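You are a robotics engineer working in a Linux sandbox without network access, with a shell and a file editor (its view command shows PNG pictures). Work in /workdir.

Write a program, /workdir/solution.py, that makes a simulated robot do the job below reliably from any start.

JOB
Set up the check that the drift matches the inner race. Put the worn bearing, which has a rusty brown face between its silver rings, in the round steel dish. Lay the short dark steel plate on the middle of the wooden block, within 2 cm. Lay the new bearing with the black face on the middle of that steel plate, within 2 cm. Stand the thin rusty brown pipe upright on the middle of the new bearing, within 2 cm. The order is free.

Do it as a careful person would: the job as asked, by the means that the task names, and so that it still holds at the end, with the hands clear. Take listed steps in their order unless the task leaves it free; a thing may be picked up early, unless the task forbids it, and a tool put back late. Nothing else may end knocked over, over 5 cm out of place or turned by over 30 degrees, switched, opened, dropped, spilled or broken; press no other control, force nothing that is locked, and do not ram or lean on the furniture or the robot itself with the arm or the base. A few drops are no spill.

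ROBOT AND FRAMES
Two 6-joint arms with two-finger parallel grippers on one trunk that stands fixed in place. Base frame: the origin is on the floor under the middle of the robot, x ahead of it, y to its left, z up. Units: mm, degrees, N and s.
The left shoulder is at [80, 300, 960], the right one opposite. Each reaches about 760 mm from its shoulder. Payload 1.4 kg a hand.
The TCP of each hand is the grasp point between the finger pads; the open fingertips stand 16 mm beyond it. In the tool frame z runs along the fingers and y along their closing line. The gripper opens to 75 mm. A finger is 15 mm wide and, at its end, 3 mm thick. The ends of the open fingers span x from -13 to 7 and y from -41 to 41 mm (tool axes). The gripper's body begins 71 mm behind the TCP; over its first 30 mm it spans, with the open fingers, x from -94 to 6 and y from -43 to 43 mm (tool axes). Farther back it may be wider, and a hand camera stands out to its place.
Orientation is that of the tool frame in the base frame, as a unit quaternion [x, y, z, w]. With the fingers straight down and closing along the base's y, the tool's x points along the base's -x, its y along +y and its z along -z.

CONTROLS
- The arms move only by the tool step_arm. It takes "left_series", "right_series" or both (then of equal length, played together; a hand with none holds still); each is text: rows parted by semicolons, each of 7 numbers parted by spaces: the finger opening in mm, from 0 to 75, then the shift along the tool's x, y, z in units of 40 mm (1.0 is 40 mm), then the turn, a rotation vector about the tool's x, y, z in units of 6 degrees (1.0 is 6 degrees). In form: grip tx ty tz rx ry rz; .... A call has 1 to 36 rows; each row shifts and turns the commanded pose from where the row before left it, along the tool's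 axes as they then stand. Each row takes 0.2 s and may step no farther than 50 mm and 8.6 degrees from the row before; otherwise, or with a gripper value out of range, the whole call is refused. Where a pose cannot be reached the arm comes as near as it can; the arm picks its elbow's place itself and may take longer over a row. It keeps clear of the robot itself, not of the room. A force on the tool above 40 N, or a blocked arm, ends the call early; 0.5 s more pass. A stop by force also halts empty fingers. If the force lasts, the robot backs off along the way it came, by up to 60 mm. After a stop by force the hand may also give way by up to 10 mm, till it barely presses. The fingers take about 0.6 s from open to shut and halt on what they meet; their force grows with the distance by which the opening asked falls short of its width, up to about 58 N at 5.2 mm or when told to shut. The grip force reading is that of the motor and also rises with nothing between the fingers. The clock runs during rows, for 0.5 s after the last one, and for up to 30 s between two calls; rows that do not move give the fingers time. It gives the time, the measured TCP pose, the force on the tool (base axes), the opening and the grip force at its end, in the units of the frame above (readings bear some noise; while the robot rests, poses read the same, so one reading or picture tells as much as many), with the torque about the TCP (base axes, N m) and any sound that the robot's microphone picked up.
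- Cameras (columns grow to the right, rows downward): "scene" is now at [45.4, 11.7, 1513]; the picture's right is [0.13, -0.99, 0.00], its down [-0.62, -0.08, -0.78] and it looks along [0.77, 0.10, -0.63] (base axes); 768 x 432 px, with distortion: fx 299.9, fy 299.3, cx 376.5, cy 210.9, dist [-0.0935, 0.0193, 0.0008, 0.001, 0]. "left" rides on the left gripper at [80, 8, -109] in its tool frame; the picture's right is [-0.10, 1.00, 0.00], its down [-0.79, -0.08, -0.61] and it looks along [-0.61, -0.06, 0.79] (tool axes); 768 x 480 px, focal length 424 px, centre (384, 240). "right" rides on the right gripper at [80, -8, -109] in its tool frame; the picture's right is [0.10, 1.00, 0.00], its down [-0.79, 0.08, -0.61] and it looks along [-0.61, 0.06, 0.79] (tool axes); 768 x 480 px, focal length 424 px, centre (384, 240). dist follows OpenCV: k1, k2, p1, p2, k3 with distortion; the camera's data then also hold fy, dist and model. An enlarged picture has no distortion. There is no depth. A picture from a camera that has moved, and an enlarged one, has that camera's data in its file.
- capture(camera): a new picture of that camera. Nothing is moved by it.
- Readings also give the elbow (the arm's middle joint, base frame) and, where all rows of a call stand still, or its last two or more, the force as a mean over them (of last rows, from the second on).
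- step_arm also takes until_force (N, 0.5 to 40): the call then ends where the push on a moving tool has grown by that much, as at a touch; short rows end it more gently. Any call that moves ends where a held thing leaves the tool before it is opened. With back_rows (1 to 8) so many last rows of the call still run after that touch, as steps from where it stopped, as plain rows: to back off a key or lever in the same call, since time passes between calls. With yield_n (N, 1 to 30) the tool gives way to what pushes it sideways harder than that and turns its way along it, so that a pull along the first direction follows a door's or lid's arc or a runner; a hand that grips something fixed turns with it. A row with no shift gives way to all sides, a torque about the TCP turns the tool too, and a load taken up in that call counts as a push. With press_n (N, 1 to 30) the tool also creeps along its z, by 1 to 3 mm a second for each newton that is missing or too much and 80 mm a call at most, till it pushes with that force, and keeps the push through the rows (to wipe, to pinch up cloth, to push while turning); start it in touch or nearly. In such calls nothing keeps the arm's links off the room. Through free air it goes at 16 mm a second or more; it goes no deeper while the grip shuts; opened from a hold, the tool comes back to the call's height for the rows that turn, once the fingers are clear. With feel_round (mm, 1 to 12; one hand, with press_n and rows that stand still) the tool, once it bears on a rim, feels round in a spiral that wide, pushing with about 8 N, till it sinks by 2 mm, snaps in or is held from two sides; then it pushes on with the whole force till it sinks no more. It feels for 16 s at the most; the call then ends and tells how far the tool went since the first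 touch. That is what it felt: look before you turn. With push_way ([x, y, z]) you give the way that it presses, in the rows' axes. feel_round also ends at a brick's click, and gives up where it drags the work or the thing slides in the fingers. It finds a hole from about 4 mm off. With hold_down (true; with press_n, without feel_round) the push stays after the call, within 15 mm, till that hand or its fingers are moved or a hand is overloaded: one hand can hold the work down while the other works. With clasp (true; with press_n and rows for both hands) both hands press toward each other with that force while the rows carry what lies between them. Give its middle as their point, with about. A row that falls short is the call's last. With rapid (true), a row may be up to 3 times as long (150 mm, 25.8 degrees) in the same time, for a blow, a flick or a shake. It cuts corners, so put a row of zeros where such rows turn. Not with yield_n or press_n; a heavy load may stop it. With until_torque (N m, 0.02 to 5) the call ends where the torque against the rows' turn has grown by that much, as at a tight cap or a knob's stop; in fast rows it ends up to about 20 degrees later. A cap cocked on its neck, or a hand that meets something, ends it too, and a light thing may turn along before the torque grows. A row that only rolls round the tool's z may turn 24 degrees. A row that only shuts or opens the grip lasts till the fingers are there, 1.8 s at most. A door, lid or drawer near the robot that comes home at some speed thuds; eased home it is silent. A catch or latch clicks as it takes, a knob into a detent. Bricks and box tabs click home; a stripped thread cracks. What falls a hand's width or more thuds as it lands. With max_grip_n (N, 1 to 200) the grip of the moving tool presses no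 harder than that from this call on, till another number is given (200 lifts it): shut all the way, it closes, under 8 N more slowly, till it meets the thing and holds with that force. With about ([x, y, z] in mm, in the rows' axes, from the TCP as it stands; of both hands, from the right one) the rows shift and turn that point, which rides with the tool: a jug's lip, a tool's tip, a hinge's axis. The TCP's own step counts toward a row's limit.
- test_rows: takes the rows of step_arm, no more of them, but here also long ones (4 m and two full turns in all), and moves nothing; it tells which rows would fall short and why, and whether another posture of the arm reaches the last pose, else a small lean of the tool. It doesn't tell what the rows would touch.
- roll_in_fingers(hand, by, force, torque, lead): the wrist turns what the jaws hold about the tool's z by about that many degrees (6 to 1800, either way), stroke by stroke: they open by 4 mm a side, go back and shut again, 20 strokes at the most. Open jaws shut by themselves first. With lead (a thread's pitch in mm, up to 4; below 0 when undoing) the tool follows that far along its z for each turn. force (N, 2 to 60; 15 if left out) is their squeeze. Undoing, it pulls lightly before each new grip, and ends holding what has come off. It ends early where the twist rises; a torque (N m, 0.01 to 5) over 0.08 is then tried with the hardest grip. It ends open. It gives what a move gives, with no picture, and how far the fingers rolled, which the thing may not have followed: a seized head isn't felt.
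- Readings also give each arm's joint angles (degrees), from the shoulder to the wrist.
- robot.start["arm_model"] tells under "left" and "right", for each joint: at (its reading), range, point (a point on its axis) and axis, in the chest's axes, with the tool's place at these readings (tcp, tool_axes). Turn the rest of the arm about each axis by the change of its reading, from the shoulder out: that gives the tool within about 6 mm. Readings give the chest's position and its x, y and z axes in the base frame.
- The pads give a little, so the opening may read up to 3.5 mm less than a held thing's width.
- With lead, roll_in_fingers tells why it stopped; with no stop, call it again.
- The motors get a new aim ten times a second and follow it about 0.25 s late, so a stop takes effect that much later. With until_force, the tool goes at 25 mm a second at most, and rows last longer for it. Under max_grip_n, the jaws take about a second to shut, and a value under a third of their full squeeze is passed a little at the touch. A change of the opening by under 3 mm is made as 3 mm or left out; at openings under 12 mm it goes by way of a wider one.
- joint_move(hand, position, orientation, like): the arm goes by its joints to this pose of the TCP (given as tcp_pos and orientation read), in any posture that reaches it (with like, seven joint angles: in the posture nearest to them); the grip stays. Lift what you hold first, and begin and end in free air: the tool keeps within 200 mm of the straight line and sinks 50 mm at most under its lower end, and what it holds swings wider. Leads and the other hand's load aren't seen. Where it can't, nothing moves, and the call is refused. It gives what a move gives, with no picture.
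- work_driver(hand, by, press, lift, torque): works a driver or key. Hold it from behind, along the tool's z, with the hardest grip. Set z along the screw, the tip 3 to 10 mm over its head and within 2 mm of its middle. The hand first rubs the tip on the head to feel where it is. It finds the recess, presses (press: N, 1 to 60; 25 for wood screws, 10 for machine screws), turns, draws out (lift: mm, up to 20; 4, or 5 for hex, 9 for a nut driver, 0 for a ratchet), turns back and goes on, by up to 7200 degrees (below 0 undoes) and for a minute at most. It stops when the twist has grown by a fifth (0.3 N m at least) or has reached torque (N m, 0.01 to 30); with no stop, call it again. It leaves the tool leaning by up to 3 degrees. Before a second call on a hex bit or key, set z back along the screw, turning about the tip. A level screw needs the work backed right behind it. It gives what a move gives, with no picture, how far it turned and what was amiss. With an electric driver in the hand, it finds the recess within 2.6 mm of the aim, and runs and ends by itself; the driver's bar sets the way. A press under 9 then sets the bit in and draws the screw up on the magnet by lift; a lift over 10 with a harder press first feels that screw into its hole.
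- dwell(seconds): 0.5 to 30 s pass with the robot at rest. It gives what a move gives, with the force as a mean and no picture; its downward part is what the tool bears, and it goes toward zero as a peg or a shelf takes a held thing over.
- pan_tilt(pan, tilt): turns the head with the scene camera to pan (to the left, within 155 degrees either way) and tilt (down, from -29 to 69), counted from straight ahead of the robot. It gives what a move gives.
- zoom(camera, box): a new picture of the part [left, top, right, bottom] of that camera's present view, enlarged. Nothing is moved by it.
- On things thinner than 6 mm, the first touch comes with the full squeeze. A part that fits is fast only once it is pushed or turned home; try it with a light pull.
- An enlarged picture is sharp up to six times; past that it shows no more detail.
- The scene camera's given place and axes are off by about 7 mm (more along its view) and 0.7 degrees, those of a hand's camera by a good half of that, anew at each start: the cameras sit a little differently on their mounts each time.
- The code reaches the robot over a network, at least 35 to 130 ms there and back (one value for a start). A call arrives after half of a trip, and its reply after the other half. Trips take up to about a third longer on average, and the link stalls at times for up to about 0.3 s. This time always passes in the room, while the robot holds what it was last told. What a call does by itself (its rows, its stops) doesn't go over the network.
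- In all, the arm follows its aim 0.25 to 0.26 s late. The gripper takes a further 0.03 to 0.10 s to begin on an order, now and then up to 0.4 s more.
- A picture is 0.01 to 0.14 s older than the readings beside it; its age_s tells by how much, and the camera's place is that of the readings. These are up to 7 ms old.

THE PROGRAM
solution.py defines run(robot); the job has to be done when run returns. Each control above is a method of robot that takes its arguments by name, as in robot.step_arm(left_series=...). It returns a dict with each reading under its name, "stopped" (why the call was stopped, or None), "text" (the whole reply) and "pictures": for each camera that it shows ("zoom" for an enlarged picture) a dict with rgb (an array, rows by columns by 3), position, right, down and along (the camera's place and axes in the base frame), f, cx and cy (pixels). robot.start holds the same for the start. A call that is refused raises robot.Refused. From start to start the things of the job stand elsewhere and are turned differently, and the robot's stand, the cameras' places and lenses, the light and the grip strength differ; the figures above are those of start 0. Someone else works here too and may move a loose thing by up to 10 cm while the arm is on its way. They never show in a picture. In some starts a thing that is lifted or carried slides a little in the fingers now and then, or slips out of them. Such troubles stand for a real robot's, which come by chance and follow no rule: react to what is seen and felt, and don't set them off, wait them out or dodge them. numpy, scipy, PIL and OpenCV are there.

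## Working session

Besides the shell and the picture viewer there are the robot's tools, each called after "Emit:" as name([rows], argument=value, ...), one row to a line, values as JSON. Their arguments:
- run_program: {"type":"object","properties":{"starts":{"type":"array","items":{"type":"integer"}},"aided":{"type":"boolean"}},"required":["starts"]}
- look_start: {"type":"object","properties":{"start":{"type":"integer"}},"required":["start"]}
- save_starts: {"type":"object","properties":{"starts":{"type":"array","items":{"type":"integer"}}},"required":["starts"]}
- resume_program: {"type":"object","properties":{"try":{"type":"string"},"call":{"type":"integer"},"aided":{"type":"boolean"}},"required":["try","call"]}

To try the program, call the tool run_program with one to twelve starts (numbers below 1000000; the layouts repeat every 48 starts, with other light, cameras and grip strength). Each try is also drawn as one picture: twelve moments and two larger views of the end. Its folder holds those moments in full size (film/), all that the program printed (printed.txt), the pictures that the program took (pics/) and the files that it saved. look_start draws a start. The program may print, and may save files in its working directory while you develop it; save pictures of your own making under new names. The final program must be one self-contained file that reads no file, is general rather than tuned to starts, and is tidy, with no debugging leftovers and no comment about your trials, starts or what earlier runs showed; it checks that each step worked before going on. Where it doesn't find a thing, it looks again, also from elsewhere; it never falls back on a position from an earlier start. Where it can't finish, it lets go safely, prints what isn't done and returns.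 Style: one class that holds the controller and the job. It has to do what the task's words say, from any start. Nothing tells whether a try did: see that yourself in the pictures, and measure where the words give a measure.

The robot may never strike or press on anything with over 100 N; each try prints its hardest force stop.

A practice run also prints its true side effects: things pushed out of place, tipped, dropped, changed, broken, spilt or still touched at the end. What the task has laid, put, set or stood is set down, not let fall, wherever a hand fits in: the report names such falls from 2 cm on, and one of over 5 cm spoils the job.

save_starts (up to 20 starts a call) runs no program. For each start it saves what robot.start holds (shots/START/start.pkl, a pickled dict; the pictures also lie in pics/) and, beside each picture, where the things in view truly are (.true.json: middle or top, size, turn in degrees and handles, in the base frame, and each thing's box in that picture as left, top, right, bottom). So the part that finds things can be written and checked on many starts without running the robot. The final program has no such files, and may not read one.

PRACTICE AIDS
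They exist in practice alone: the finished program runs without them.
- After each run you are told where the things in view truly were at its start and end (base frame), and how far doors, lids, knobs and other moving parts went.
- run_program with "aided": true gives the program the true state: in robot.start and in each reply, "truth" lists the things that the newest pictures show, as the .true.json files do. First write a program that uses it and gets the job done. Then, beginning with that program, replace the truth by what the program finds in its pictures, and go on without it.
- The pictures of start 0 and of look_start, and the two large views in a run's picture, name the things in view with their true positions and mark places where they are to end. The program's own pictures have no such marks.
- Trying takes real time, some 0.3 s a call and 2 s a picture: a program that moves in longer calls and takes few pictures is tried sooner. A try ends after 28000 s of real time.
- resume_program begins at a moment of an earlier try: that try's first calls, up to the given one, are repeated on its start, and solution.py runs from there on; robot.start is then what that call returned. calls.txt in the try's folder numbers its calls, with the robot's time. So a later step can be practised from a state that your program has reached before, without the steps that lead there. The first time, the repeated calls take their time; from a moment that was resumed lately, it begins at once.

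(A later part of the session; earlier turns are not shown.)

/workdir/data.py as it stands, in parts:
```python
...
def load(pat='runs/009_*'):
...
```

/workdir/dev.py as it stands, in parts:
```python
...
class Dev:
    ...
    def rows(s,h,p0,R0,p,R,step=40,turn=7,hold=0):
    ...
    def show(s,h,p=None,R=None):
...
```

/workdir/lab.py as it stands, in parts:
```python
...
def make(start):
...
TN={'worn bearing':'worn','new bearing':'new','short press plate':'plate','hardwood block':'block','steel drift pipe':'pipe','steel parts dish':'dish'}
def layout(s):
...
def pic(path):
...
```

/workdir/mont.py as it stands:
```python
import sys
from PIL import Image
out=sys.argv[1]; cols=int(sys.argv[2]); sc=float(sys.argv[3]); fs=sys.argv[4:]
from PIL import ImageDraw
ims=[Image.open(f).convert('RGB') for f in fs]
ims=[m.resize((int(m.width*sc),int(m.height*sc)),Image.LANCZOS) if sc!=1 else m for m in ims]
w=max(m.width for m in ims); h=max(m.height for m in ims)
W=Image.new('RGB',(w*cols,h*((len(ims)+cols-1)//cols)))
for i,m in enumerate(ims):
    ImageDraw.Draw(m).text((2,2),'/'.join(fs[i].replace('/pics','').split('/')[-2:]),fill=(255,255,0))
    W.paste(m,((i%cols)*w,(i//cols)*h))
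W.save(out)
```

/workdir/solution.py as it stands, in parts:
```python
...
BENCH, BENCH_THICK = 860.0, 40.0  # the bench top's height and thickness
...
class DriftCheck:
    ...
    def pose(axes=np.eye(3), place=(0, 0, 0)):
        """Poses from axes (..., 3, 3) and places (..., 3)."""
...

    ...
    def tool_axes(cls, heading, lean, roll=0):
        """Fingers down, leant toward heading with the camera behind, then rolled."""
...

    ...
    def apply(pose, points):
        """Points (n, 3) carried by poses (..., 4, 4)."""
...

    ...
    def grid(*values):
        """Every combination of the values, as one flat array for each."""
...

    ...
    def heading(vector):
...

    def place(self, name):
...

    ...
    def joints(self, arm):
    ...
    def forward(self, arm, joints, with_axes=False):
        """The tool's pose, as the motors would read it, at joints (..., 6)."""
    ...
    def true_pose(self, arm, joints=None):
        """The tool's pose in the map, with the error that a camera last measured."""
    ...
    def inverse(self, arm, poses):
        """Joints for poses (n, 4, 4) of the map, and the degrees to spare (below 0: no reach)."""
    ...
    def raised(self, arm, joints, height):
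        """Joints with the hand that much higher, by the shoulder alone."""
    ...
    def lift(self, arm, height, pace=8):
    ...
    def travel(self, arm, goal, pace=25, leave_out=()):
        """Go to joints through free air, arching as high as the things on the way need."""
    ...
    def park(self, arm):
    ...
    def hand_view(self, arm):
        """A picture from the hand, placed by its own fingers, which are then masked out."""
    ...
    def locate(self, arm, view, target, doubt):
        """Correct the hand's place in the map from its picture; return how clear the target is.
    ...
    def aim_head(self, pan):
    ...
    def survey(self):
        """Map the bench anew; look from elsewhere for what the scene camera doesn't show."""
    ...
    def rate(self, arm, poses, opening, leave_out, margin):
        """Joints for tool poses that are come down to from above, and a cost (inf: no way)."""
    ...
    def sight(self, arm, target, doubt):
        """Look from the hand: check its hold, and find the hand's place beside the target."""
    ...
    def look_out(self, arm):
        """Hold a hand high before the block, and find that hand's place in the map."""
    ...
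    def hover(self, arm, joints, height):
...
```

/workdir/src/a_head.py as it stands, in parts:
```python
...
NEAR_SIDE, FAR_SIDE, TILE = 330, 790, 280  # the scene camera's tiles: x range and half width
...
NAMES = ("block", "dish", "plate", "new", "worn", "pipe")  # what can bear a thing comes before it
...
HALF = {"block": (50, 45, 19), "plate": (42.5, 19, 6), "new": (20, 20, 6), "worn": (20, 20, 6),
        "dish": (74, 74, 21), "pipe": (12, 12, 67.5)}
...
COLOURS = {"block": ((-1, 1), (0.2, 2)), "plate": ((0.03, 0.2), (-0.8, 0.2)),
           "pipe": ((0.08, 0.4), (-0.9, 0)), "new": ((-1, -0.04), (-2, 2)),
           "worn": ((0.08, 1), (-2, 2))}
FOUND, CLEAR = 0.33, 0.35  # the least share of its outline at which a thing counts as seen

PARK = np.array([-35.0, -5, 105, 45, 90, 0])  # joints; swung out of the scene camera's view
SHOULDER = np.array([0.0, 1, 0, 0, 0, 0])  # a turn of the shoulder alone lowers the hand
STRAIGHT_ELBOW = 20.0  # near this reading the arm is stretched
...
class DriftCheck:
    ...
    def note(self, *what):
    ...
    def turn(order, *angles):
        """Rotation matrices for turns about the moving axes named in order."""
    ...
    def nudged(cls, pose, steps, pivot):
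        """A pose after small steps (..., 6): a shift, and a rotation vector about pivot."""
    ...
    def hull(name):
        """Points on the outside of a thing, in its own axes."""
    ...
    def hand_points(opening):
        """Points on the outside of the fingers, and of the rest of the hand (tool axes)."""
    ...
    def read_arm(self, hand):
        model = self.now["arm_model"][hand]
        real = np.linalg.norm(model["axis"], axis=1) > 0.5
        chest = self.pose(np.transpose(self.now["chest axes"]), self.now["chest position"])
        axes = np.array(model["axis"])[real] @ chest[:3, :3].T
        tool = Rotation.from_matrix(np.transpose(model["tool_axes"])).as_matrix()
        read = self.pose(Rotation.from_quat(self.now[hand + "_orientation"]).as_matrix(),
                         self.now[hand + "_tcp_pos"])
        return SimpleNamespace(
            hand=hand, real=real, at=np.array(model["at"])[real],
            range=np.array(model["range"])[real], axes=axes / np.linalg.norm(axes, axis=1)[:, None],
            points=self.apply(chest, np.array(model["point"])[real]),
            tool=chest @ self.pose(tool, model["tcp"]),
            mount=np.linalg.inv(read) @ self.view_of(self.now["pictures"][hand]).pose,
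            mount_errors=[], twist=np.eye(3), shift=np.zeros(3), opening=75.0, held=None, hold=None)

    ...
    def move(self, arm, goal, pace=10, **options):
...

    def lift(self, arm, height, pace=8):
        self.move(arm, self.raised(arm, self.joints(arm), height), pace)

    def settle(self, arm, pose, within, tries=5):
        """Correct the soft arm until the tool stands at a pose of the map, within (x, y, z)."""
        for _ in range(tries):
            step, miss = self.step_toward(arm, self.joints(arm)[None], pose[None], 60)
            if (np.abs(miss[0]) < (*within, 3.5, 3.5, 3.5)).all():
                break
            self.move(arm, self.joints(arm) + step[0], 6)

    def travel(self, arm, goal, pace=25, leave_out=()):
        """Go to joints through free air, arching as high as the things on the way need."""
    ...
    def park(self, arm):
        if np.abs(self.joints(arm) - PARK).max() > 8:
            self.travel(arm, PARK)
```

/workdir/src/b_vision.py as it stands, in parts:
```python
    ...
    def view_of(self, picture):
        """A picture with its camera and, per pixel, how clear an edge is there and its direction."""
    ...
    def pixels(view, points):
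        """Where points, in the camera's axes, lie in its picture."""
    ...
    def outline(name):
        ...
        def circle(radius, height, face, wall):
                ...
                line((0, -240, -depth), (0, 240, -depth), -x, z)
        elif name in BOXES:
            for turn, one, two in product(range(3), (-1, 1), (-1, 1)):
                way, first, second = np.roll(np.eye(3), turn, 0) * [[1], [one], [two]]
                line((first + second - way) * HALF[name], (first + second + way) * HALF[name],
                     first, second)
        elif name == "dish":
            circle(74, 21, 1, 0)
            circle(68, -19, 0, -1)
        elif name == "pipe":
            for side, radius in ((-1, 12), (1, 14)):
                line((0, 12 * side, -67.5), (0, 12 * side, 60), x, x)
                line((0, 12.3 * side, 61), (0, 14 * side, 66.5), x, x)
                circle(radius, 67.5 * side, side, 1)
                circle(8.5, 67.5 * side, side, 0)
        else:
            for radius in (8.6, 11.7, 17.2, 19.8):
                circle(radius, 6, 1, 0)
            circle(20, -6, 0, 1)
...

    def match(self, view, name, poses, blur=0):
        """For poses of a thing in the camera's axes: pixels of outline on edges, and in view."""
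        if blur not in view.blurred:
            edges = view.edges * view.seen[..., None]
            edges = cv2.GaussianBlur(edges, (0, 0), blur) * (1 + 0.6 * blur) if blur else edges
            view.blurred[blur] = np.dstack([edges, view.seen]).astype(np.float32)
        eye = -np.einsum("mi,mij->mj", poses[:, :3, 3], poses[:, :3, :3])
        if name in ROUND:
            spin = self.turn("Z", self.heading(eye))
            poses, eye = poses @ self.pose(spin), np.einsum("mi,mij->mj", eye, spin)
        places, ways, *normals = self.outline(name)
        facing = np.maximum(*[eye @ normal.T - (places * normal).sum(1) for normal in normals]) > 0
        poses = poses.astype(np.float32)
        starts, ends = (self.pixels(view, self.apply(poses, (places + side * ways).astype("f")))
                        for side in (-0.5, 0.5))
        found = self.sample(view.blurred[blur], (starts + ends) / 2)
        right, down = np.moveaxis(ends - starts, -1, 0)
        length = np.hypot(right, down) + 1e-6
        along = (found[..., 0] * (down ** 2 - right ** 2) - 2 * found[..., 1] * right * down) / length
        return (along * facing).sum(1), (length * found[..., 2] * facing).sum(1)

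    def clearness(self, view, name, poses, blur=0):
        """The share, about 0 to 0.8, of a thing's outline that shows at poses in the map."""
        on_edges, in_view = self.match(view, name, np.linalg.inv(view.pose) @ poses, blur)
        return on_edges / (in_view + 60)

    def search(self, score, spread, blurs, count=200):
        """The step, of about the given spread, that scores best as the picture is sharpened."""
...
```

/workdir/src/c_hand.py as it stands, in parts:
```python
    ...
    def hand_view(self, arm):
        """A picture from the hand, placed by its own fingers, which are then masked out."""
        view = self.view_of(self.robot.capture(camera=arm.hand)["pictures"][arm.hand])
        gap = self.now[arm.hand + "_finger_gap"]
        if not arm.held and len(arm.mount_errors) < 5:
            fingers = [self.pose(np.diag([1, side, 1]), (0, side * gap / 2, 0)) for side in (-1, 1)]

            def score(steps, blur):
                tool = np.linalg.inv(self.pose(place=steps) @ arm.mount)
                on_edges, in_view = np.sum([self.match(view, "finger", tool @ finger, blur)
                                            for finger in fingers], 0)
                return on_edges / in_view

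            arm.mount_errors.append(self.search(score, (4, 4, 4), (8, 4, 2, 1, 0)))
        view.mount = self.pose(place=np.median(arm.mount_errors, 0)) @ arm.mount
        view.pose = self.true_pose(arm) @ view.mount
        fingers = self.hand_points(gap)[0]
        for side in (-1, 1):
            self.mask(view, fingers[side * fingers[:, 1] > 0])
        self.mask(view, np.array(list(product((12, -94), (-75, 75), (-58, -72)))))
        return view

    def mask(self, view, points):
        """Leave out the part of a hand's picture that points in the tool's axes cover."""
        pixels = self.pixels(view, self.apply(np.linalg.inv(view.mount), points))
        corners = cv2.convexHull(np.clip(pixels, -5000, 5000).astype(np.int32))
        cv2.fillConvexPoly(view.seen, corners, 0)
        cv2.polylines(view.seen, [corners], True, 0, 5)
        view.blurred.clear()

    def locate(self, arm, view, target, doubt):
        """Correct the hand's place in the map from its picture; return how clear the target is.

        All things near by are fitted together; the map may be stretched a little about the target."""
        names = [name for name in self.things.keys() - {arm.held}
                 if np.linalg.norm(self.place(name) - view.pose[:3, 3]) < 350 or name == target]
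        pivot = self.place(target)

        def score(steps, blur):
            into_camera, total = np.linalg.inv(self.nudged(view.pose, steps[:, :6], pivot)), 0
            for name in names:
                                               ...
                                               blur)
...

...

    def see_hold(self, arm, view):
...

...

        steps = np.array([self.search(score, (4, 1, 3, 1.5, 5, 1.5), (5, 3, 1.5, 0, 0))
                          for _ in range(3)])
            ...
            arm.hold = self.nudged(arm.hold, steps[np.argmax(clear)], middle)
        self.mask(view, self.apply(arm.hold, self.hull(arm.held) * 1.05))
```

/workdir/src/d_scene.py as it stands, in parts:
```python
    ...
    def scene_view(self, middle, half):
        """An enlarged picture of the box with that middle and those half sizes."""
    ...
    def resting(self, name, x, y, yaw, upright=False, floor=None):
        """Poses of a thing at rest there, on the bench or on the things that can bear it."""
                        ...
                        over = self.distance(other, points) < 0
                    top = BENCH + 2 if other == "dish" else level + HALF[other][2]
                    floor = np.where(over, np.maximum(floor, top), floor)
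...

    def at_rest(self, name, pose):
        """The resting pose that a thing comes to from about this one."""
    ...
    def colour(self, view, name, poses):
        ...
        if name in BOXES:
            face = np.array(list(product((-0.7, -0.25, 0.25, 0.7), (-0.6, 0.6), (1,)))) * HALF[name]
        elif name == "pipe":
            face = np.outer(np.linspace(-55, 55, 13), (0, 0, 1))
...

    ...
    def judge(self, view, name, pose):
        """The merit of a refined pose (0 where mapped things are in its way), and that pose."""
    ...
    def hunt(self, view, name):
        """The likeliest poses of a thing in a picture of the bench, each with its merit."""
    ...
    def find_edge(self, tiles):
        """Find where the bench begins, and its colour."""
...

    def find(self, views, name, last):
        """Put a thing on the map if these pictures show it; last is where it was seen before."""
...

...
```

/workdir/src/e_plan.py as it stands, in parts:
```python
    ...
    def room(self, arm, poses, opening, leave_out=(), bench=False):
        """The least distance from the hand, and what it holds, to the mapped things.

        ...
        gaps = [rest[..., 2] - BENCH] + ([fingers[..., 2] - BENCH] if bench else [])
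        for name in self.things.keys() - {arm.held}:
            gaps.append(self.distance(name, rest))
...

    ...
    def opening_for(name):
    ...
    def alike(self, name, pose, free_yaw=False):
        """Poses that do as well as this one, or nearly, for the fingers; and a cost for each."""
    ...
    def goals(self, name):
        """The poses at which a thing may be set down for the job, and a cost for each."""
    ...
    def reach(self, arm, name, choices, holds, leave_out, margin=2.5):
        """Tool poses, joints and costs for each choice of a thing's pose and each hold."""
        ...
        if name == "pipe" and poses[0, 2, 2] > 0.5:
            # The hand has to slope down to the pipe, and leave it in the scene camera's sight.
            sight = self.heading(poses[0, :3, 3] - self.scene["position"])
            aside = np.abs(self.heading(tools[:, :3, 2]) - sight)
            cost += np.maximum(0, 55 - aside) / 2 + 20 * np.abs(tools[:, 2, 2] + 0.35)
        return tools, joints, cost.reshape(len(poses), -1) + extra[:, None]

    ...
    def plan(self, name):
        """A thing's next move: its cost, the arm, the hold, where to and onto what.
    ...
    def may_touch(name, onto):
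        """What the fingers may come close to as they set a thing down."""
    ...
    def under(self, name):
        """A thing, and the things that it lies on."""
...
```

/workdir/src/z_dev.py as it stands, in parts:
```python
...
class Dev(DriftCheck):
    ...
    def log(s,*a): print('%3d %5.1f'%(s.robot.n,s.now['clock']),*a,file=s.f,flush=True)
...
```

View /workdir/v/a.png

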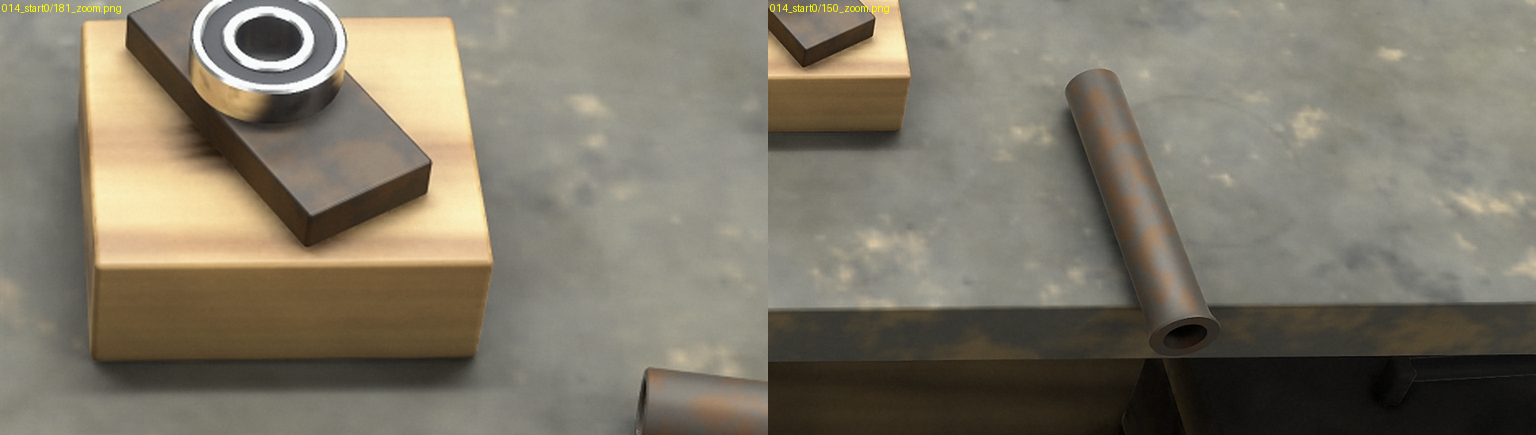

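```bash
cd /workdir && cat > src/x_touch.py <<'EOF'
def run(robot):
    J=Dev(robot)
    try:
        for arm in J.arms:
            J.lift(arm,50,15); J.park(arm)
        J.aim_head(0); J.survey()
        for arm in J.arms:
            J.look_out(arm)
            J.log('mount err',np.array(arm.mount_errors))
            # a free place near a thing
            for lean in (15,45):
                best=None
                for tname in ('plate','block','new'):
                    T=J.place(tname); hd=J.heading(T-arm.points[0])
                    dx,dy=J.grid(range(-100,1,10),range(-90,91,10))
                    ax=J.tool_axes(np.full(len(dx),hd),lean)
                    P=J.pose(ax,np.stack([T[0]+dx,T[1]+dy,0*dx],1))
                    tips=J.apply(P,np.array([(6,0,16),(-9,0,15.)])); P[:,2,3]+=BENCH-tips[...,2].min(1)
                    q,c=J.rate(arm,P,52,(),8)
                    c=c+np.hypot(dx,dy)/10+np.where(P[:,0,3]<J.edge+30,np.inf,0)
                    i=np.argmin(c)
                    if best is None or c[i]<best[0]: best=(c[i],tname,P[i],q[i])
                c,tname,P,q=best; J.log('spot',arm.hand,lean,c,tname,P[:3,3])
                if not np.isfinite(c): continue
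                arm.opening=52
                J.travel(arm,J.raised(arm,q,45)); J.sight(arm,tname,0.8)
                q=J.inverse(arm,P[None])[0][0]
                J.hover(arm,q,25); J.lift(arm,-12,5)
                for k in range(9):
                    J.lift(arm,-3.5,5)
                    v=J.hand_view(arm); J.note=lambda *a:None; cl=J.locate(arm,v,tname,0.3); del J.note
                    t=J.apply(J.true_pose(arm),np.array([(6,27,16),(6,-27,16.),(-9,27,15),(-9,-27,15)]))
                    r=J.apply(J.forward(arm,J.joints(arm)),np.array([(6,0,16.)]))
                    J.log(' tip',t[:,2]-BENCH,'xy',t[:2,:2].mean(0),'read',r[0]-(0,0,BENCH),'F',J.now[arm.hand+'_contact_force'],'%.2f'%cl)
                J.lift(arm,60)
            J.log('mount err',np.array(arm.mount_errors))
            J.park(arm)
    except Exception: J.log(traceback.format_exc())
EOF
cat src/[a-f]_*.py src/z_dev.py src/x_touch.py > solution.py
python3 - <<'EOF'
import json,glob,pickle,numpy as np
from lab import *
for s in range(48):
    T=layout(s); edge=T['pipe'][0,3]-47; out={}
    for f in sorted(glob.glob(f'/workdir/shots/{s}/pics/*.true.json')):
        t=json.load(open(f)); t=t if isinstance(t,list) else t.get('things',t)
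        for a in t:
            if a['name'] not in TN and 'centre' in a and 'race' not in a['name'] and a['centre'][0]<edge+260: out[a['name']]=(round(a['centre'][0]-edge),round(a['centre'][1]))
    print(s,round(edge),'pipe y',round(T['pipe'][1,3]),'blk',(T['block'][:2,3]-(edge,0)).round(),out)
EOF
```

```text
0 477 pipe y -226 blk [143. -84.] {}
1 477 pipe y -226 blk [143. -84.] {}
2 477 pipe y -226 blk [112. -50.] {}
3 477 pipe y -226 blk [143. -90.] {}
4 477 pipe y -226 blk [112. -50.] {}
5 477 pipe y -276 blk [143. -41.] {}
6 527 pipe y -176 blk [143.  75.] {}
7 477 pipe y -276 blk [ 143. -150.] {}
8 477 pipe y -326 blk [143. -84.] {}
9 477 pipe y -226 blk [ 143. -119.] {}
10 477 pipe y -226 blk [ 143. -136.] {}
11 477 pipe y -176 blk [143.  40.] {}
12 477 pipe y -226 blk [143. -27.] {}
13 477 pipe y -276 blk [ 143. -144.] {}
14 477 pipe y -226 blk [143. -95.] {}
15 527 pipe y -276 blk [ 117. -100.] {}
16 477 pipe y -226 blk [143.  -4.] {}
17 477 pipe y -226 blk [143.   1.] {}
18 377 pipe y -226 blk [143. -80.] {}
19 477 pipe y -226 blk [143. -82.] {}
20 477 pipe y -326 blk [143. -78.] {}
21 527 pipe y -226 blk [143.  -6.] {}
22 527 pipe y -226 blk [143. -76.] {}
23 477 pipe y -226 blk [143. -75.] {}
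24 477 pipe y -226 blk [143.  14.] {}
25 477 pipe y -176 blk [143. -87.] {}
26 477 pipe y -226 blk [ 143. -109.] {}
27 527 pipe y -226 blk [ 143. -109.] {}
28 477 pipe y -276 blk [ 143. -176.] {}
29 527 pipe y -276 blk [143. -47.] {}
30 377 pipe y -226 blk [184. -50.] {}
31 477 pipe y -226 blk [ 143. -128.] {}
32 477 pipe y -226 blk [ 143. -124.] {}
33 477 pipe y -226 blk [143.   1.] {}
34 477 pipe y -226 blk [143.  -9.] {}
35 477 pipe y -176 blk [143. -79.] {}
36 477 pipe y -226 blk [143. -91.] {}
37 477 pipe y -176 blk [143. -70.] {}
38 477 pipe y -326 blk [ 143. -108.] {}
39 527 pipe y -276 blk [ 143. -158.] {}
40 477 pipe y -226 blk [143. -90.] {}
41 527 pipe y -276 blk [ 143. -173.] {}
42 477 pipe y -176 blk [143. -46.] {}
43 477 pipe y -176 blk [143.  77.] {}
44 477 pipe y -326 blk [143. -75.] {}
45 477 pipe y -276 blk [143. -32.] {}
46 527 pipe y -226 blk [ 143. -123.] {}
47 477 pipe y -276 blk [ 143. -172.] {}
```

Emit:
run_program(starts=[2,0])

```text
start 2: the program ran to its end; ended at 26 s after 13 calls; force stops 0; side effects: none; picture: runs/015_start2/film.png
truly, at the start (base frame, mm): worn bearing middle [604.0, 85.0, 866.0], turned -65.0 degrees; dish top [571.0, 286.0, 874.0], turned 98.0 degrees; short press plate middle [507.0, -116.0, 866.0], turned -90.0 degrees; hardwood block top [589.0, -50.0, 898.0], turned -90.0 degrees; new bearing middle [530.0, 67.0, 866.0], turned 95.0 degrees; steel drift pipe middle [524.0, -226.0, 872.0], turned -85.0 degrees; steel parts dish middle [571.0, 286.0, 881.0], turned 98.0 degrees; new bearing inner race middle [530.0, 67.0, 866.0], turned to 0.0 degrees (shut 0.0, open 360.0); worn bearing inner race middle [604.0, 85.0, 866.0], turned to 0.0 degrees (shut 0.0, open 360.0);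 hardwood block middle [589.0, -50.0, 879.0], turned -90.0 degrees; long nut driver middle [748.0, 437.0, 871.0], turned -90.0 degrees
truly, at the end (base frame, mm): worn bearing middle [604.0, 85.0, 866.0], turned -65.0 degrees; dish top [571.0, 286.0, 874.0], turned 98.0 degrees; short press plate middle [507.0, -116.0, 866.0], turned -90.0 degrees; hardwood block top [589.0, -50.0, 898.0], turned -90.0 degrees; new bearing middle [513.0, 134.0, 866.0], turned 86.0 degrees; steel drift pipe middle [524.0, -226.0, 872.0], turned -85.0 degrees; new bearing inner race middle [513.0, 134.0, 866.0], turned to -0.0 degrees (shut 0.0, open 360.0); worn bearing inner race middle [604.0, 85.0, 866.0], turned to 0.0 degrees (shut 0.0, open 360.0); steel parts dish middle [571.0, 286.0, 881.0], turned 98.0 degrees; hardwood block middle [589.0, -50.0, 879.0], turned -90.0 degrees; long nut driver middle [748.0, 437.0, 871.0], turned -90.0 degrees; pump impeller middle [964.0, 184.0, 904.0], turned -90.0 degrees; housing screw middle [715.0, -690.0, 864.0], turned -10.0 degrees
truly, parts that move: new bearing inner race turns from 0 (shut) to 360 (open) degrees: 0 at the start, 0 to 0 on the way, -0 at the end; worn bearing inner race turns from 0 (shut) to 360 (open) degrees: 0 at the start, 0 to 0 on the way, 0 at the end

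start 0: the program ran to its end; ended at 143 s after 110 calls; force stops 0; side effects: none; picture: runs/015_start0/film.png
truly, at the start (base frame, mm): worn bearing middle [656.0, 27.0, 866.0], turned -128.0 degrees; dish top [609.0, 263.0, 874.0], turned 113.0 degrees; short press plate middle [514.0, 19.0, 866.0], turned -90.0 degrees; hardwood block top [620.0, -84.0, 898.0], turned -90.0 degrees; new bearing middle [595.0, 30.0, 866.0], turned -179.0 degrees; steel drift pipe middle [524.0, -226.0, 872.0], turned -85.0 degrees; steel parts dish middle [609.0, 263.0, 881.0], turned 113.0 degrees; hardwood block middle [620.0, -84.0, 879.0], turned -90.0 degrees; new bearing inner race middle [595.0, 30.0, 866.0], turned to 0.0 degrees (shut 0.0, open 360.0); worn bearing inner race middle [656.0, 27.0, 866.0], turned to 0.0 degrees (shut 0.0, open 360.0); long nut driver middle [748.0, 437.0, 871.0], turned -90.0 degrees
truly, at the end (base frame, mm): worn bearing middle [656.0, 27.0, 866.0], turned -128.0 degrees; dish top [609.0, 263.0, 874.0], turned 113.0 degrees; short press plate middle [514.0, 19.0, 866.0], turned -90.0 degrees; hardwood block top [620.0, -84.0, 898.0], turned -90.0 degrees; new bearing middle [595.0, 30.0, 866.0], turned -179.0 degrees; steel drift pipe middle [524.0, -226.0, 872.0], turned -85.0 degrees; steel parts dish middle [609.0, 263.0, 881.0], turned 113.0 degrees; housing screw middle [715.0, -690.0, 864.0], turned -10.0 degrees; long nut driver middle [748.0, 437.0, 871.0], turned -90.0 degrees
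truly, parts that move: new bearing inner race turns from 0 (shut) to 360 (open) degrees: 0 at the start, 0 to 0 on the way, 0 at the end; worn bearing inner race turns from 0 (shut) to 360 (open) degrees: 0 at the start, 0 to 0 on the way, 0 at the end; repair kit box lid turns from 0 (shut) to 150 (open) degrees: -0 at the start, -0 to -0 on the way, -0 at the end; bearing box lid turns from 0 (shut) to 150 (open) degrees: -0 at the start, -0 to -0 on the way, -0 at the end
```

```bash
cd /workdir && cat runs/015_start2/log.txt; cat runs/015_start0/log.txt
```

```text
  9  10.7 survey edge 487.0 block 0.58 [594 -52 879] dish 0.50 [578 283 881] plate 0.64 [ 512 -117  866] new 0.67 [536  65 866] worn 0.57 [610  82 866] pipe 0.56 [ 528 -225  872]
 11  22.4   located block 0.66 tw [-0.8 -2.8 -0.1] sh [-2.7 -6.1  7.2] q [34 51 29 75 90  0]
 11  22.4 mount err [[ 2.2 -5.2  0.1]]
 11  22.4 spot left 15 7.4759702728244015 new [525.9 134.8 877. ]
 13  25.9   located new 0.03 tw [-0.5 -3.4  0.5] sh [ 3.  -4.2  4.8] q [19 50 48 65 88 -7]
 13  25.9 Traceback (most recent call last):
  File "solution.py", line 1043, in run
    J.travel(arm,J.raised(arm,q,45)); J.sight(arm,tname,0.8)
                                      ~~~~~~~^^^^^^^^^^^^^^^
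  File "solution.py", line 794, in sight
    raise RuntimeError(f"the {target} isn't where it was")
RuntimeError: the new isn't where it was

  9  10.7 survey edge 481.0 block 0.67 [626 -88 879] dish 0.52 [608 265 881] plate 0.65 [517  16 866] new 0.67 [598  28 866] worn 0.60 [661  26 866] pipe 0.52 [ 528 -234  872]
 11  22.7   located block 0.63 tw [-2.  -3.3 -0.7] sh [-2.3 -9.6  6.4] q [34 50 31 74 90  0]
 11  22.7 mount err [[-3.   1.1  4.9]]
 11  22.7 spot left 15 10.959585483951175 plate [516.8 106.  877. ]
 13  26.1   located plate 0.73 tw [-3.  -3.3 -0.5] sh [-4.1 -5.9  4.6] q [ 22  52  44  67  87 -11]
 17  31.0  tip [ 9.5  9.6 14.8 14.9] xy [516.6 107.2] read [518.4 112.5   5.9] F [-9.1, 2.5, -0.8] 0.71
 19  32.7  tip [ 7.4  7.4 12.5 12.6] xy [516.1 107.7] read [518.  112.7   4. ] F [-0.9, 1.0, 0.7] 0.70
 21  34.4  tip [1.6 2.1 6.7 7.2] xy [515.7 107.1] read [517.1 112.7  -0.7] F [-5.8, 2.8, -1.0] 0.70
 23  36.0  tip [2.3 2.5 7.4 7.6] xy [515.4 107.8] read [517.1 112.7  -1.1] F [-3.6, 1.2, 0.3] 0.70
 25  37.6  tip [1.6 1.9 6.7 7. ] xy [515.6 107.3] read [517.5 113.1  -1.5] F [-3.4, 0.6, 1.3] 0.70
 27  39.1  tip [1.5 1.9 6.5 6.9] xy [515.9 107. ] read [517.3 113.2  -0.9] F [4.7, -2.1, 5.9] 0.70
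 29  40.6  tip [1.4 1.8 6.4 6.9] xy [515.9 106.8] read [516.6 112.   -1.7] F [1.1, -0.7, 5.7] 0.70
 31  42.2  tip [1.5 2.  6.5 7. ] xy [515.8 106.9] read [517.  112.7  -1.6] F [-5.5, 2.0, 4.3] 0.70
 33  43.8  tip [2.1 2.3 7.  7.3] xy [515.7 107.1] read [516.8 112.8  -1.6] F [-8.6, 2.7, 4.5] 0.70
 34  47.1 spot left 45 7.548656323787128 new [588.5  97.8 875.6]
 36  49.9   located new 0.58 tw [-1.9 -3.  -0.4] sh [-4.7 -3.8  9.7] q [18 37 77 18 82 -7]
 42  57.5  tip [ 9.5  9.1 21.  20.6] xy [597.   97.8] read [600.5  98.2   0.4] F [-5.5, 1.8, 0.7] 0.51
 44  59.0  tip [ 8.1  7.3 19.6 18.7] xy [592.6 104.1] read [599.7  98.5  -2.9] F [-7.2, 2.4, 0.0] 0.54
 46  60.6  tip [ 4.8  3.6 16.2 15.1] xy [592.2 101.5] read [598.9  98.7  -7.2] F [-2.4, 1.7, 1.1] 0.50
 48  62.1  tip [ 4.2  3.  15.6 14.3] xy [591.4 103.9] read [599.1  97.9  -8.3] F [-9.4, 4.2, 0.6] 0.49
 50  63.6  tip [ 4.   2.9 15.4 14.2] xy [592.3 104. ] read [599.   97.6  -8.8] F [-5.2, 2.8, 1.9] 0.49
 52  65.3  tip [ 4.3  3.1 15.7 14.5] xy [590.9 104.5] read [599.5  98.5  -8.5] F [-8.6, 4.1, 2.0] 0.50
 54  66.9  tip [ 4.4  3.1 15.8 14.5] xy [591.1 104.4] read [599.5  98.5  -8.5] F [-2.3, 0.9, 5.1] 0.51
 56  68.4  tip [ 4.1  3.  15.5 14.3] xy [591.9 103.9] read [599.3  97.9  -8.5] F [-8.8, 2.6, 4.7] 0.49
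 58  69.8  tip [ 4.1  3.  15.5 14.4] xy [591.6 104.2] read [599.6  98.2  -9.3] F [-8.1, 2.5, 5.7] 0.50
 59  73.2 mount err [[-3.   1.1  4.9]
 [-3.7  1.1  5.6]
 [-3.6  1.1  5.4]
 [-3.5  1.1  4.9]
 [-3.5  1.1  4.9]]
 62  85.5   located block 0.61 tw [-1.7  0.6  0.6] sh [ -0.1 -10.7  -2.4] q [20 49 33 72 90  0]
 62  85.5 mount err [[1.4 0.9 0.4]]
 62  85.5 spot right 15 10.077016722743826 block [ 545.8 -147.9  877. ]
 64  87.8   located block 0.61 tw [-2.1  0.5  0.3] sh [-0.9 -9.5 -1.6] q [20 50 45 64 91 -2]
 68  92.8  tip [13.7 13.6 19.  18.9] xy [ 545.7 -147.1] read [ 547.1 -137.5   14.4] F [-1.5, -0.9, 0.7] 0.57
 70  94.3  tip [ 8.3  8.1 13.4 13.1] xy [ 544.8 -147.7] read [ 545.8 -138.     8.7] F [-5.0, -0.8, -1.2] 0.56
 72  95.9  tip [4.7 4.4 9.6 9.3] xy [ 544.1 -148.3] read [ 545.  -138.2    5.4] F [-7.3, -1.8, -0.8] 0.56
 74  97.5  tip [2.7 2.3 7.6 7.2] xy [ 544.3 -149. ] read [ 545.8 -138.8    3.2] F [6.4, 3.2, 3.3] 0.55
 76  99.0  tip [2.7 2.3 7.5 7.2] xy [ 544.2 -148.9] read [ 546.1 -138.8    2.8] F [-10.2, -2.4, 0.3] 0.56
 78 100.5  tip [2.7 2.3 7.6 7.1] xy [ 544.4 -149.1] read [ 545.6 -138.9    2.9] F [-3.3, -1.5, 3.0] 0.55
 80 101.9  tip [2.8 2.3 7.6 7.2] xy [ 544.5 -149.3] read [ 545.5 -139.     2. ] F [2.1, 1.1, 5.5] 0.56
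 82 103.5  tip [2.7 2.3 7.6 7.1] xy [ 544.4 -149.2] read [ 545.8 -139.1    2.2] F [-3.8, -0.1, 3.3] 0.56
 84 105.1  tip [2.7 2.3 7.5 7.1] xy [ 544.8 -149.3] read [ 545.6 -138.9    1.3] F [-9.9, -1.7, 4.0] 0.55
 85 108.5 spot right 45 7.519748774701657 new [548.7  78.3 875.6]
 87 112.9   located new 0.67 tw [-1.6  1.6 -0.9] sh [ -0.9 -11.1 -10.1] q [40 49 57 23 99  6]
 91 118.0  tip [12.4 12.1 24.  23.8] xy [554.9  81.3] read [556.9  93.6  21.1] F [-3.3, -4.0, 0.5] 0.55
 93 119.6  tip [ 6.3  5.7 17.7 17.1] xy [553.1  79.2] read [555.7  93.7  14.6] F [-4.6, -5.0, -0.7] 0.59
 95 121.1  tip [ 6.7  6.1 18.1 17.5] xy [553.8  79.5] read [556.2  94.1  14.7] F [0.8, -0.3, 2.3] 0.61
 97 122.7  tip [ 3.6  3.1 15.  14.4] xy [554.1  79.5] read [555.9  94.   12.5] F [-2.3, -3.0, 1.0] 0.54
 99 124.2  tip [ 1.9  1.5 13.2 12.8] xy [554.1  79. ] read [555.2  94.4  10.2] F [-1.2, -2.4, 0.8] 0.52
101 125.8  tip [ 2.   1.5 13.3 12.8] xy [554.9  79.3] read [555.6  94.3  10.5] F [-1.0, -0.4, 2.8] 0.50
103 127.4  tip [ 2.1  1.7 13.4 13. ] xy [554.   78.4] read [555.6  94.2   9.7] F [-8.6, -7.9, 1.5] 0.53
105 128.9  tip [ 2.   1.6 13.3 12.9] xy [554.4  78.4] read [555.6  94.2  10.3] F [0.2, -0.7, 4.7] 0.53
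107 130.7  tip [ 2.2  1.8 13.5 13.1] xy [553.5  78.4] read [555.8  94.5  10. ] F [-0.5, -0.6, 3.2] 0.55
108 134.1 mount err [[1.4 0.9 0.4]
 [0.7 0.9 2. ]
 [0.7 0.9 1.4]
 [0.6 0.9 1.8]
 [0.7 0.9 1.7]]
```

```bash
cd /workdir && R=runs/014_start0; python3 mont.py v/a.png 2 1 $R/d136_hold_pipe.jpg $R/d141_hold_pipe.jpg $R/d108_loc_dish.jpg $R/d123_survey1.jpg
```

```text
(no output)
```

View /workdir/v/a.png

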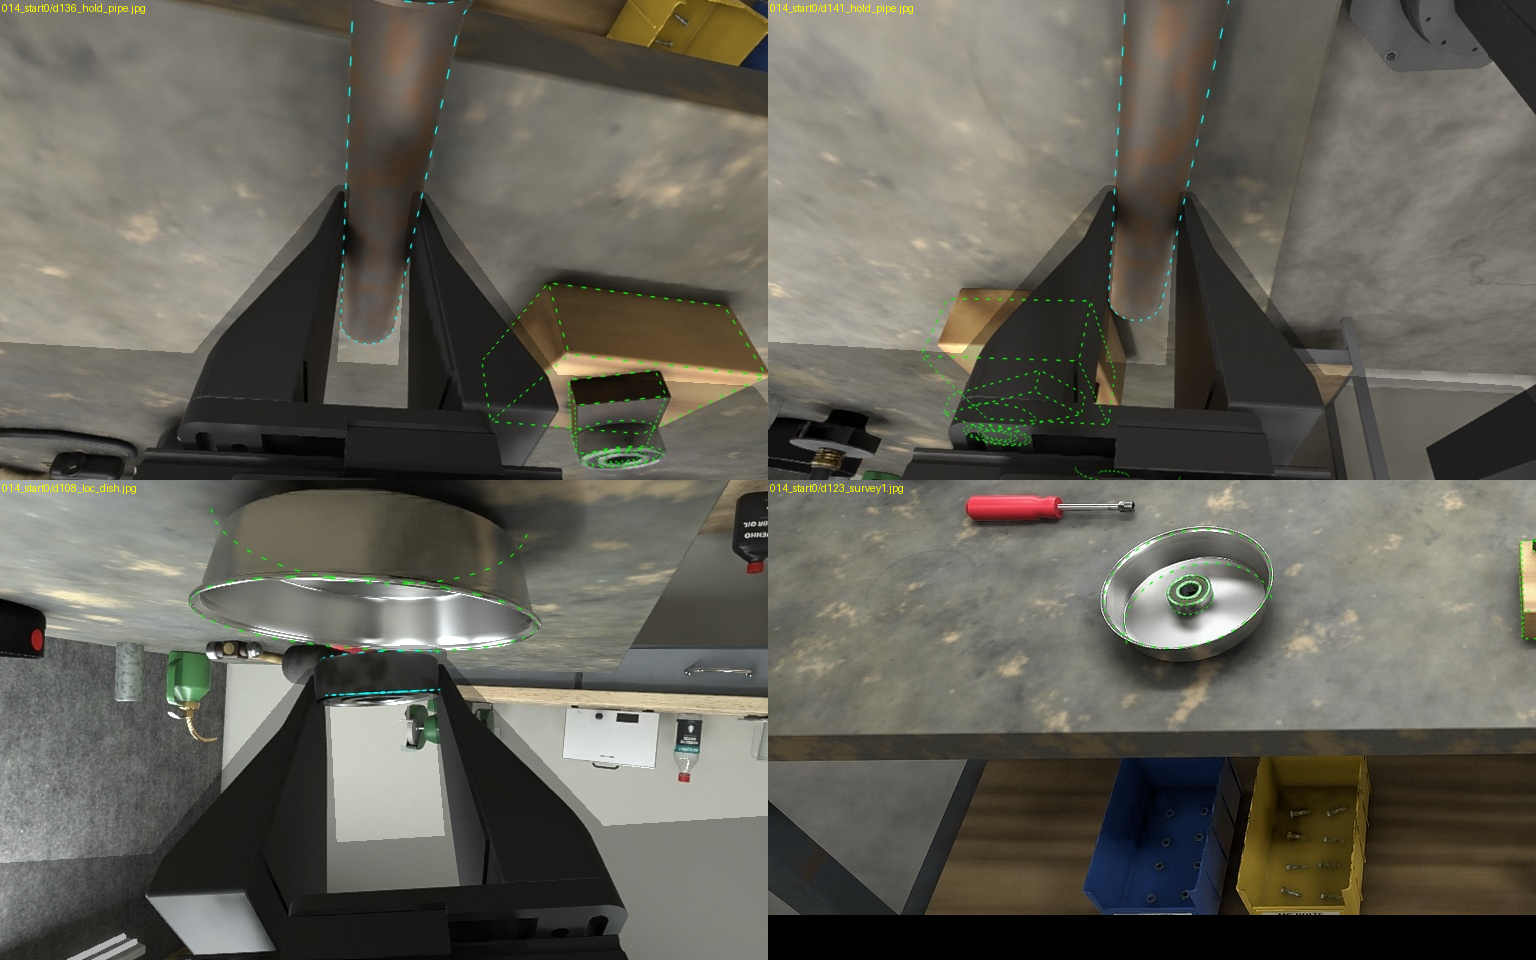

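```bash
cd /workdir && cat > t1.py <<'EOF'
from lab import *
import lab
np.set_printoptions(precision=2)
J=make(pickle.load(open('shots/0/start.pkl','rb')))
v=J.view_of(pic('runs/014_start0/pics/133_left'))
D=J.pose(place=(608,264,881))
def circ(r,h,f,w):
    x,y,z=np.eye(3); rows=[]
    for t in np.arange(60)*2*np.pi/60:
        o=x*np.cos(t)+y*np.sin(t); rows.append((r*o+h*z,np.cross(z,o)*2*np.pi*r/60,f*z,w*o))
    return rows
for r in (64,66,68,70,72):
  for rim in (74,):
    O=np.array(circ(rim,21,1,0)+circ(r,-21,0,1)).transpose(1,0,2); J.outline=lambda n:O
    sc=lambda st,b: J.clearness(v,'dish',J.nudged(D,st,D[:3,3]),b)
    S=np.array([J.search(sc,(10,10,10,3,3,0),(12,8,4,2,1,0,0),300) for _ in range(4)]); c=sc(S,0)
    print(r,rim,c.max(),S[np.argmax(c)])
EOF
python3 t1.py
```

```text
64 74 0.5747172244997969 [ 8.3   6.43 -8.92  0.06  2.56 -0.  ]
66 74 0.6094734894622464 [-0.53 -0.99 -5.65 -0.06  3.45  0.  ]
68 74 0.5975300078891279 [-0.18  0.85 -6.    0.08  3.41  0.  ]
70 74 0.5911379060867054 [ 3.99  2.59 -7.2   0.04  3.21 -0.  ]
72 74 0.6203442050004213 [-1.19 -1.88 -5.39 -0.15  3.47 -0.  ]
```

```bash
cd /workdir && cp -r src src_v1 && python3 - <<'EOF'
import re
def sub(path,old,new,n=1):
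    s=open(path).read(); assert s.count(old)>=1,(path,old); open(path,'w').write(s.replace(old,new,n))
A='src/a_head.py'
sub(A,'''"pipe": ((0.08, 0.4), (-0.9, 0)),''','''"pipe": ((0.06, 0.4), (-1.6, 0)),''')
sub(A,'''PARK = np.array([-35.0, -5, 105, 45, 90, 0])  # joints; swung out of the scene camera's view
''','''DISH_FLOOR = 14  # how high above the bench the dish bears a thing
# How far a thing may have slid (mm) and turned (degrees) in the fingers, in the tool's axes.
SLIDE = {"plate": (4, 1, 4, 1, 4, 1), "pipe": (6, 1, 4, 1, 3, 1), "new": (3, 1, 3, 0, 0, 0),
         "worn": (3, 1, 3, 0, 0, 0)}

PARK = np.array([-35.0, -5, 105, 45, 90, 0])  # joints; swung out of the scene camera's view
WAIT = np.array([-12.0, 24, 78, 45, 90, 0])  # the same with a load: low, and over the bench
''')
sub(A,'''mount_errors=[], twist''','''mount_errors=[], sighted=False, twist''')
sub(A,'''    def lift(self, arm, height, pace=8):
        self.move(arm, self.raised(arm, self.joints(arm), height), pace)
''','''    def lift(self, arm, height, pace=8):
        """Ask the shoulder for that much more height; return how much the hand has gained."""
        before = self.true_pose(arm)[2, 3]
        self.move(arm, self.raised(arm, self.joints(arm), height), pace)
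        return self.true_pose(arm)[2, 3] - before

    def rise(self, arm, height):
        """Gain about that much height, against the load and the shoulder's friction."""
        for _ in range(3):
            if height > 5:
                height -= self.lift(arm, height + 12)
''')
sub(A,'''        if np.abs(self.joints(arm) - PARK).max() > 8:
            self.travel(arm, PARK)
''','''        goal = WAIT if arm.held else PARK
        if np.abs(self.joints(arm) - goal).max() > 8:
            self.travel(arm, goal)
''')
sub('src/b_vision.py','''            circle(68, -19, 0, -1)
''','''            circle(68, -19, 0, -1)
            circle(66, -21, 0, 1)
''')
C='src/c_hand.py'
sub(C,"self.search(score, (4, 1, 3, 1.5, 5, 1.5), (5, 3, 1.5, 0, 0))","self.search(score, SLIDE[arm.held], (6, 3, 1.5, 0, 0))")
D='src/d_scene.py'
sub(D,"top = BENCH + 2 if","top = BENCH + DISH_FLOOR if")
sub(D,'''            face = np.array(list(product((-0.7, -0.25, 0.25, 0.7), (-0.6, 0.6), (1,)))) * HALF[name]
''','''            face = np.array(list(product((-0.85, -0.6, 0.6, 0.85), (-0.8, 0.8), (1,)))) * HALF[name]
''')
s=open(D).read(); i=s.index('    def find(self, views')
open(D,'w').write(s[:i]+'''    def unexplained(self, view, name, before):
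        """A picture without the edges of mapped things, and without what lay on this one."""
        view = SimpleNamespace(**{**vars(view), "seen": view.seen.copy(), "blurred": {}})
        into_camera = np.linalg.inv(view.pose)
        for other, pose in self.things.items():
            starts, ends, facing = self.edges_in(view, other, (into_camera @ pose)[None])
            lines = np.stack([starts[facing], ends[facing]], 1).clip(-5000, 5000)
            cv2.polylines(view.seen, lines.round().astype(np.int32), False, 0, 3)
        for other in NAMES[NAMES.index(name) + 1:]:
            if other in before and other != "dish":
                self.mask(view, self.apply(into_camera @ before[other], self.hull(other)), 1)
        return view

    def find(self, views, name, before):
        """Put a thing on the map if these pictures show it; before is the last map."""
        views = [self.unexplained(view, name, before) for view in views]
        found = [pair for view in views for pair in self.hunt(view, name)]
        if name in before:
            again = [self.judge(view, name, self.at_rest(name, before[name])) for view in views]
            found += [(merit + 0.04, pose) for merit, pose in again]
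        merit, pose = max(found, key=lambda pair: pair[0])
        pose = self.at_rest(name, pose)
        if name == "pipe":
            close = self.scene_view(pose[:3, 3], np.abs(pose[:3, 2]) * 55 + 35)
            ends = [pose] if pose[2, 2] > 0.5 else [pose, pose @ self.pose(self.turn("X", 180))]
            merit, pose = max((self.judge(close, name, end) for end in ends), key=lambda pair: pair[0])
        self.note("found", name, merit, pose)
        if merit > FOUND:
            self.things[name] = self.at_rest(name, pose)

    def survey(self):
        """Map the bench anew; look from elsewhere for what the scene camera doesn't show."""
        for arm in self.arms:
            self.park(arm)
        before, self.things = self.things, {}
        tiles = [self.scene_view(np.array([(NEAR_SIDE + FAR_SIDE) / 2, y, BENCH]),
                                 ((FAR_SIDE - NEAR_SIDE) / 2, TILE, 0)) for y in (-200, 240)]
        if self.edge is None:
            self.find_edge(tiles)
        for name in self.missing():
            self.find(tiles, name, before)
        self.note("survey", tiles)

    def missing(self):
        held = [arm.held for arm in self.arms]
        return [name for name in NAMES if name not in self.things and name not in held]
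''')
B='src/b_vision.py'
sub(B,'''    def match(self, view, name, poses, blur=0):
        """For poses of a thing in the camera's axes: pixels of outline on edges, and in view."""
        if blur not in view.blurred:
            edges = view.edges * view.seen[..., None]
            edges = cv2.GaussianBlur(edges, (0, 0), blur) * (1 + 0.6 * blur) if blur else edges
            view.blurred[blur] = np.dstack([edges, view.seen]).astype(np.float32)
        eye =''','''    def mask(self, view, points, border=5):
        """Leave out the part of a picture that a body covers, given by points in the camera's axes."""
        corners = cv2.convexHull(self.pixels(view, points).clip(-5000, 5000).astype(np.int32))
        cv2.fillConvexPoly(view.seen, corners, 0)
        cv2.polylines(view.seen, [corners], True, 0, border)
        view.blurred.clear()

    def edges_in(self, view, name, poses):
        """For poses of a thing in the camera's axes: its edges' ends in pixels, and which show."""
        eye =''')
sub(B,'''                        for side in (-0.5, 0.5))
        found =''','''                        for side in (-0.5, 0.5))
        return starts, ends, facing

    def match(self, view, name, poses, blur=0):
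        """For poses of a thing in the camera's axes: pixels of outline on edges, and in view."""
        if blur not in view.blurred:
            edges = view.edges * view.seen[..., None]
            edges = cv2.GaussianBlur(edges, (0, 0), blur) * (1 + 0.6 * blur) if blur else edges
            view.blurred[blur] = np.dstack([edges, view.seen]).astype(np.float32)
        starts, ends, facing = self.edges_in(view, name, poses)
        found =''')
s=open(C).read(); i=s.index('    def mask(self'); j=s.index('    def locate(')
open(C,'w').write(s[:i]+s[j:])
sub(C,'''        fingers = self.hand_points(gap)[0]
        for side in (-1, 1):
            self.mask(view, fingers[side * fingers[:, 1] > 0])
        self.mask(view, np.array(list(product((12, -94), (-75, 75), (-58, -72)))))
''','''        fingers = self.hand_points(gap)[0]
        body = np.array(list(product((12, -94), (-75, 75), (-58, -72))))
        for part in (fingers[fingers[:, 1] > 0], fingers[fingers[:, 1] < 0], body):
            self.mask(view, self.apply(np.linalg.inv(view.mount), part))
''')
sub(C,"self.mask(view, self.apply(arm.hold, self.hull(arm.held) * 1.05))","self.mask(view, self.apply(into_camera @ arm.hold, self.hull(arm.held) * 1.05))")
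sub(C,"for name in self.things.keys() - {arm.held}\n","for name in self.things\n")
E='src/e_plan.py'
sub(E,"for name in self.things.keys() - {arm.held}:","for name in self.things:")
sub(E,'''            # The hand has to slope down to the pipe, and leave it in the scene camera's sight.
            sight = self.heading(poses[0, :3, 3] - self.scene["position"])
            aside = np.abs(self.heading(tools[:, :3, 2]) - sight)
            cost += np.maximum(0, 55 - aside) / 2 + 20 * np.abs(tools[:, 2, 2] + 0.35)
''','''            # The hand's camera has to look down on the stack, past the upright pipe.
            cost += np.where(tools[:, 2, 0] > 0, 20 * np.abs(tools[:, 2, 2] + 0.2), np.inf)
''')
EOF
cat > feas.py <<'EOF'
from lab import *
import sys
def desc(J,n,m):
    if not np.isfinite(m.cost): return '%s:NONE'%n
    a=m.arm
    t,q,co=J.reach(a,n,J.alike(n,J.things[n]),m.hold[None],J.under(n)); i=np.argmin(co)
    ln=np.degrees(np.arccos(-t[i,2,2])); r=J.room(a,t[i][None],J.opening_for(n),J.under(n))[0]
    G=m.goals[0]; x=''
    if n=='pipe' and m.onto:
        t2,q2,co=J.reach(a,n,m.goals,m.hold[None],J.may_touch(n,m.onto)); k=np.argmin(co)
        x=' slope%.0f hd%.0f q%s'%(np.degrees(np.arcsin(t2[k,2,2])),J.heading(t2[k,:3,2]),q2[k].round().astype(int))
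    return '%s:%s%.0f L%.0f r%.0f e%.0f%s'%(n[:2],a.hand[0],m.cost,ln,r,q[i,2],x if m.onto else ' VIA(%.0f,%.0f,%.0f)'%(G[0,0,3]-J.edge,G[0,1,3],J.heading(G[0,:3,2 if n=='pipe' else 0])))
def setup(s):
    s0=pickle.load(open('shots/%d/start.pkl'%s,'rb')); J=make(s0); T=layout(s); J.scene=s0['pictures']['scene']
    P=T['pipe']; T['pipe']=J.resting('pipe',P[0,3],P[1,3],J.heading(P[:3,2]),floor=BENCH); J.things=T; J.edge=P[0,3]-47
    return J
if __name__=='__main__':
  for s in (map(int,sys.argv[2:]) if sys.argv[2:] else range(48)):
    J=setup(s); out=[]; t0=time.time()
    for n in ('plate','new','worn','pipe'):
        for k in range(3):
            if n not in sys.argv[1]: J.things[n]=J.goals(n)[0][0]; break
            m=J.plan(n); out.append(desc(J,n,m))
            if not np.isfinite(m.cost): J.things[n]=J.goals(n)[0][0]; break
            t,q,co=J.reach(m.arm,n,m.goals,m.hold[None],J.may_touch(n,m.onto)); G=m.goals[0][np.argmin(co)]
            J.things[n]=G if m.onto else J.resting(n,G[0,3],G[1,3],J.heading(G[:3,2 if n=='pipe' else 0]),floor=BENCH)
            if m.onto: break
    print(s,' | '.join(out),'%.0fs'%(time.time()-t0),flush=True)
EOF
export OMP_NUM_THREADS=1; (python3 feas.py pipe 0 2 4 6 15 18 &  python3 feas.py pipe 21 27 30 39 43 46; wait)
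```

```text
21 pipe:NONE 0s
0 pipe:NONE 0s
27 pipe:NONE 0s
2 pi:r14 L20 r64 e78 slope-20 hd90 q[  7  64  40  57  21 111] 0s
30 pi:r14 L30 r57 e121 slope-30 hd90 q[  9  55  49  62  31 107] 0s
4 pi:r14 L20 r64 e78 slope-20 hd90 q[  8  63  40  57  21 111] 0s
39 pipe:NONE 0s
6 pipe:NONE 0s
43 pipe:NONE 0s
15 pipe:NONE 0s
46 pipe:NONE 0s
18 pi:r8 L20 r64 e109 slope-20 hd-40 q[  46   45   73   51  160 -101] 0s
```

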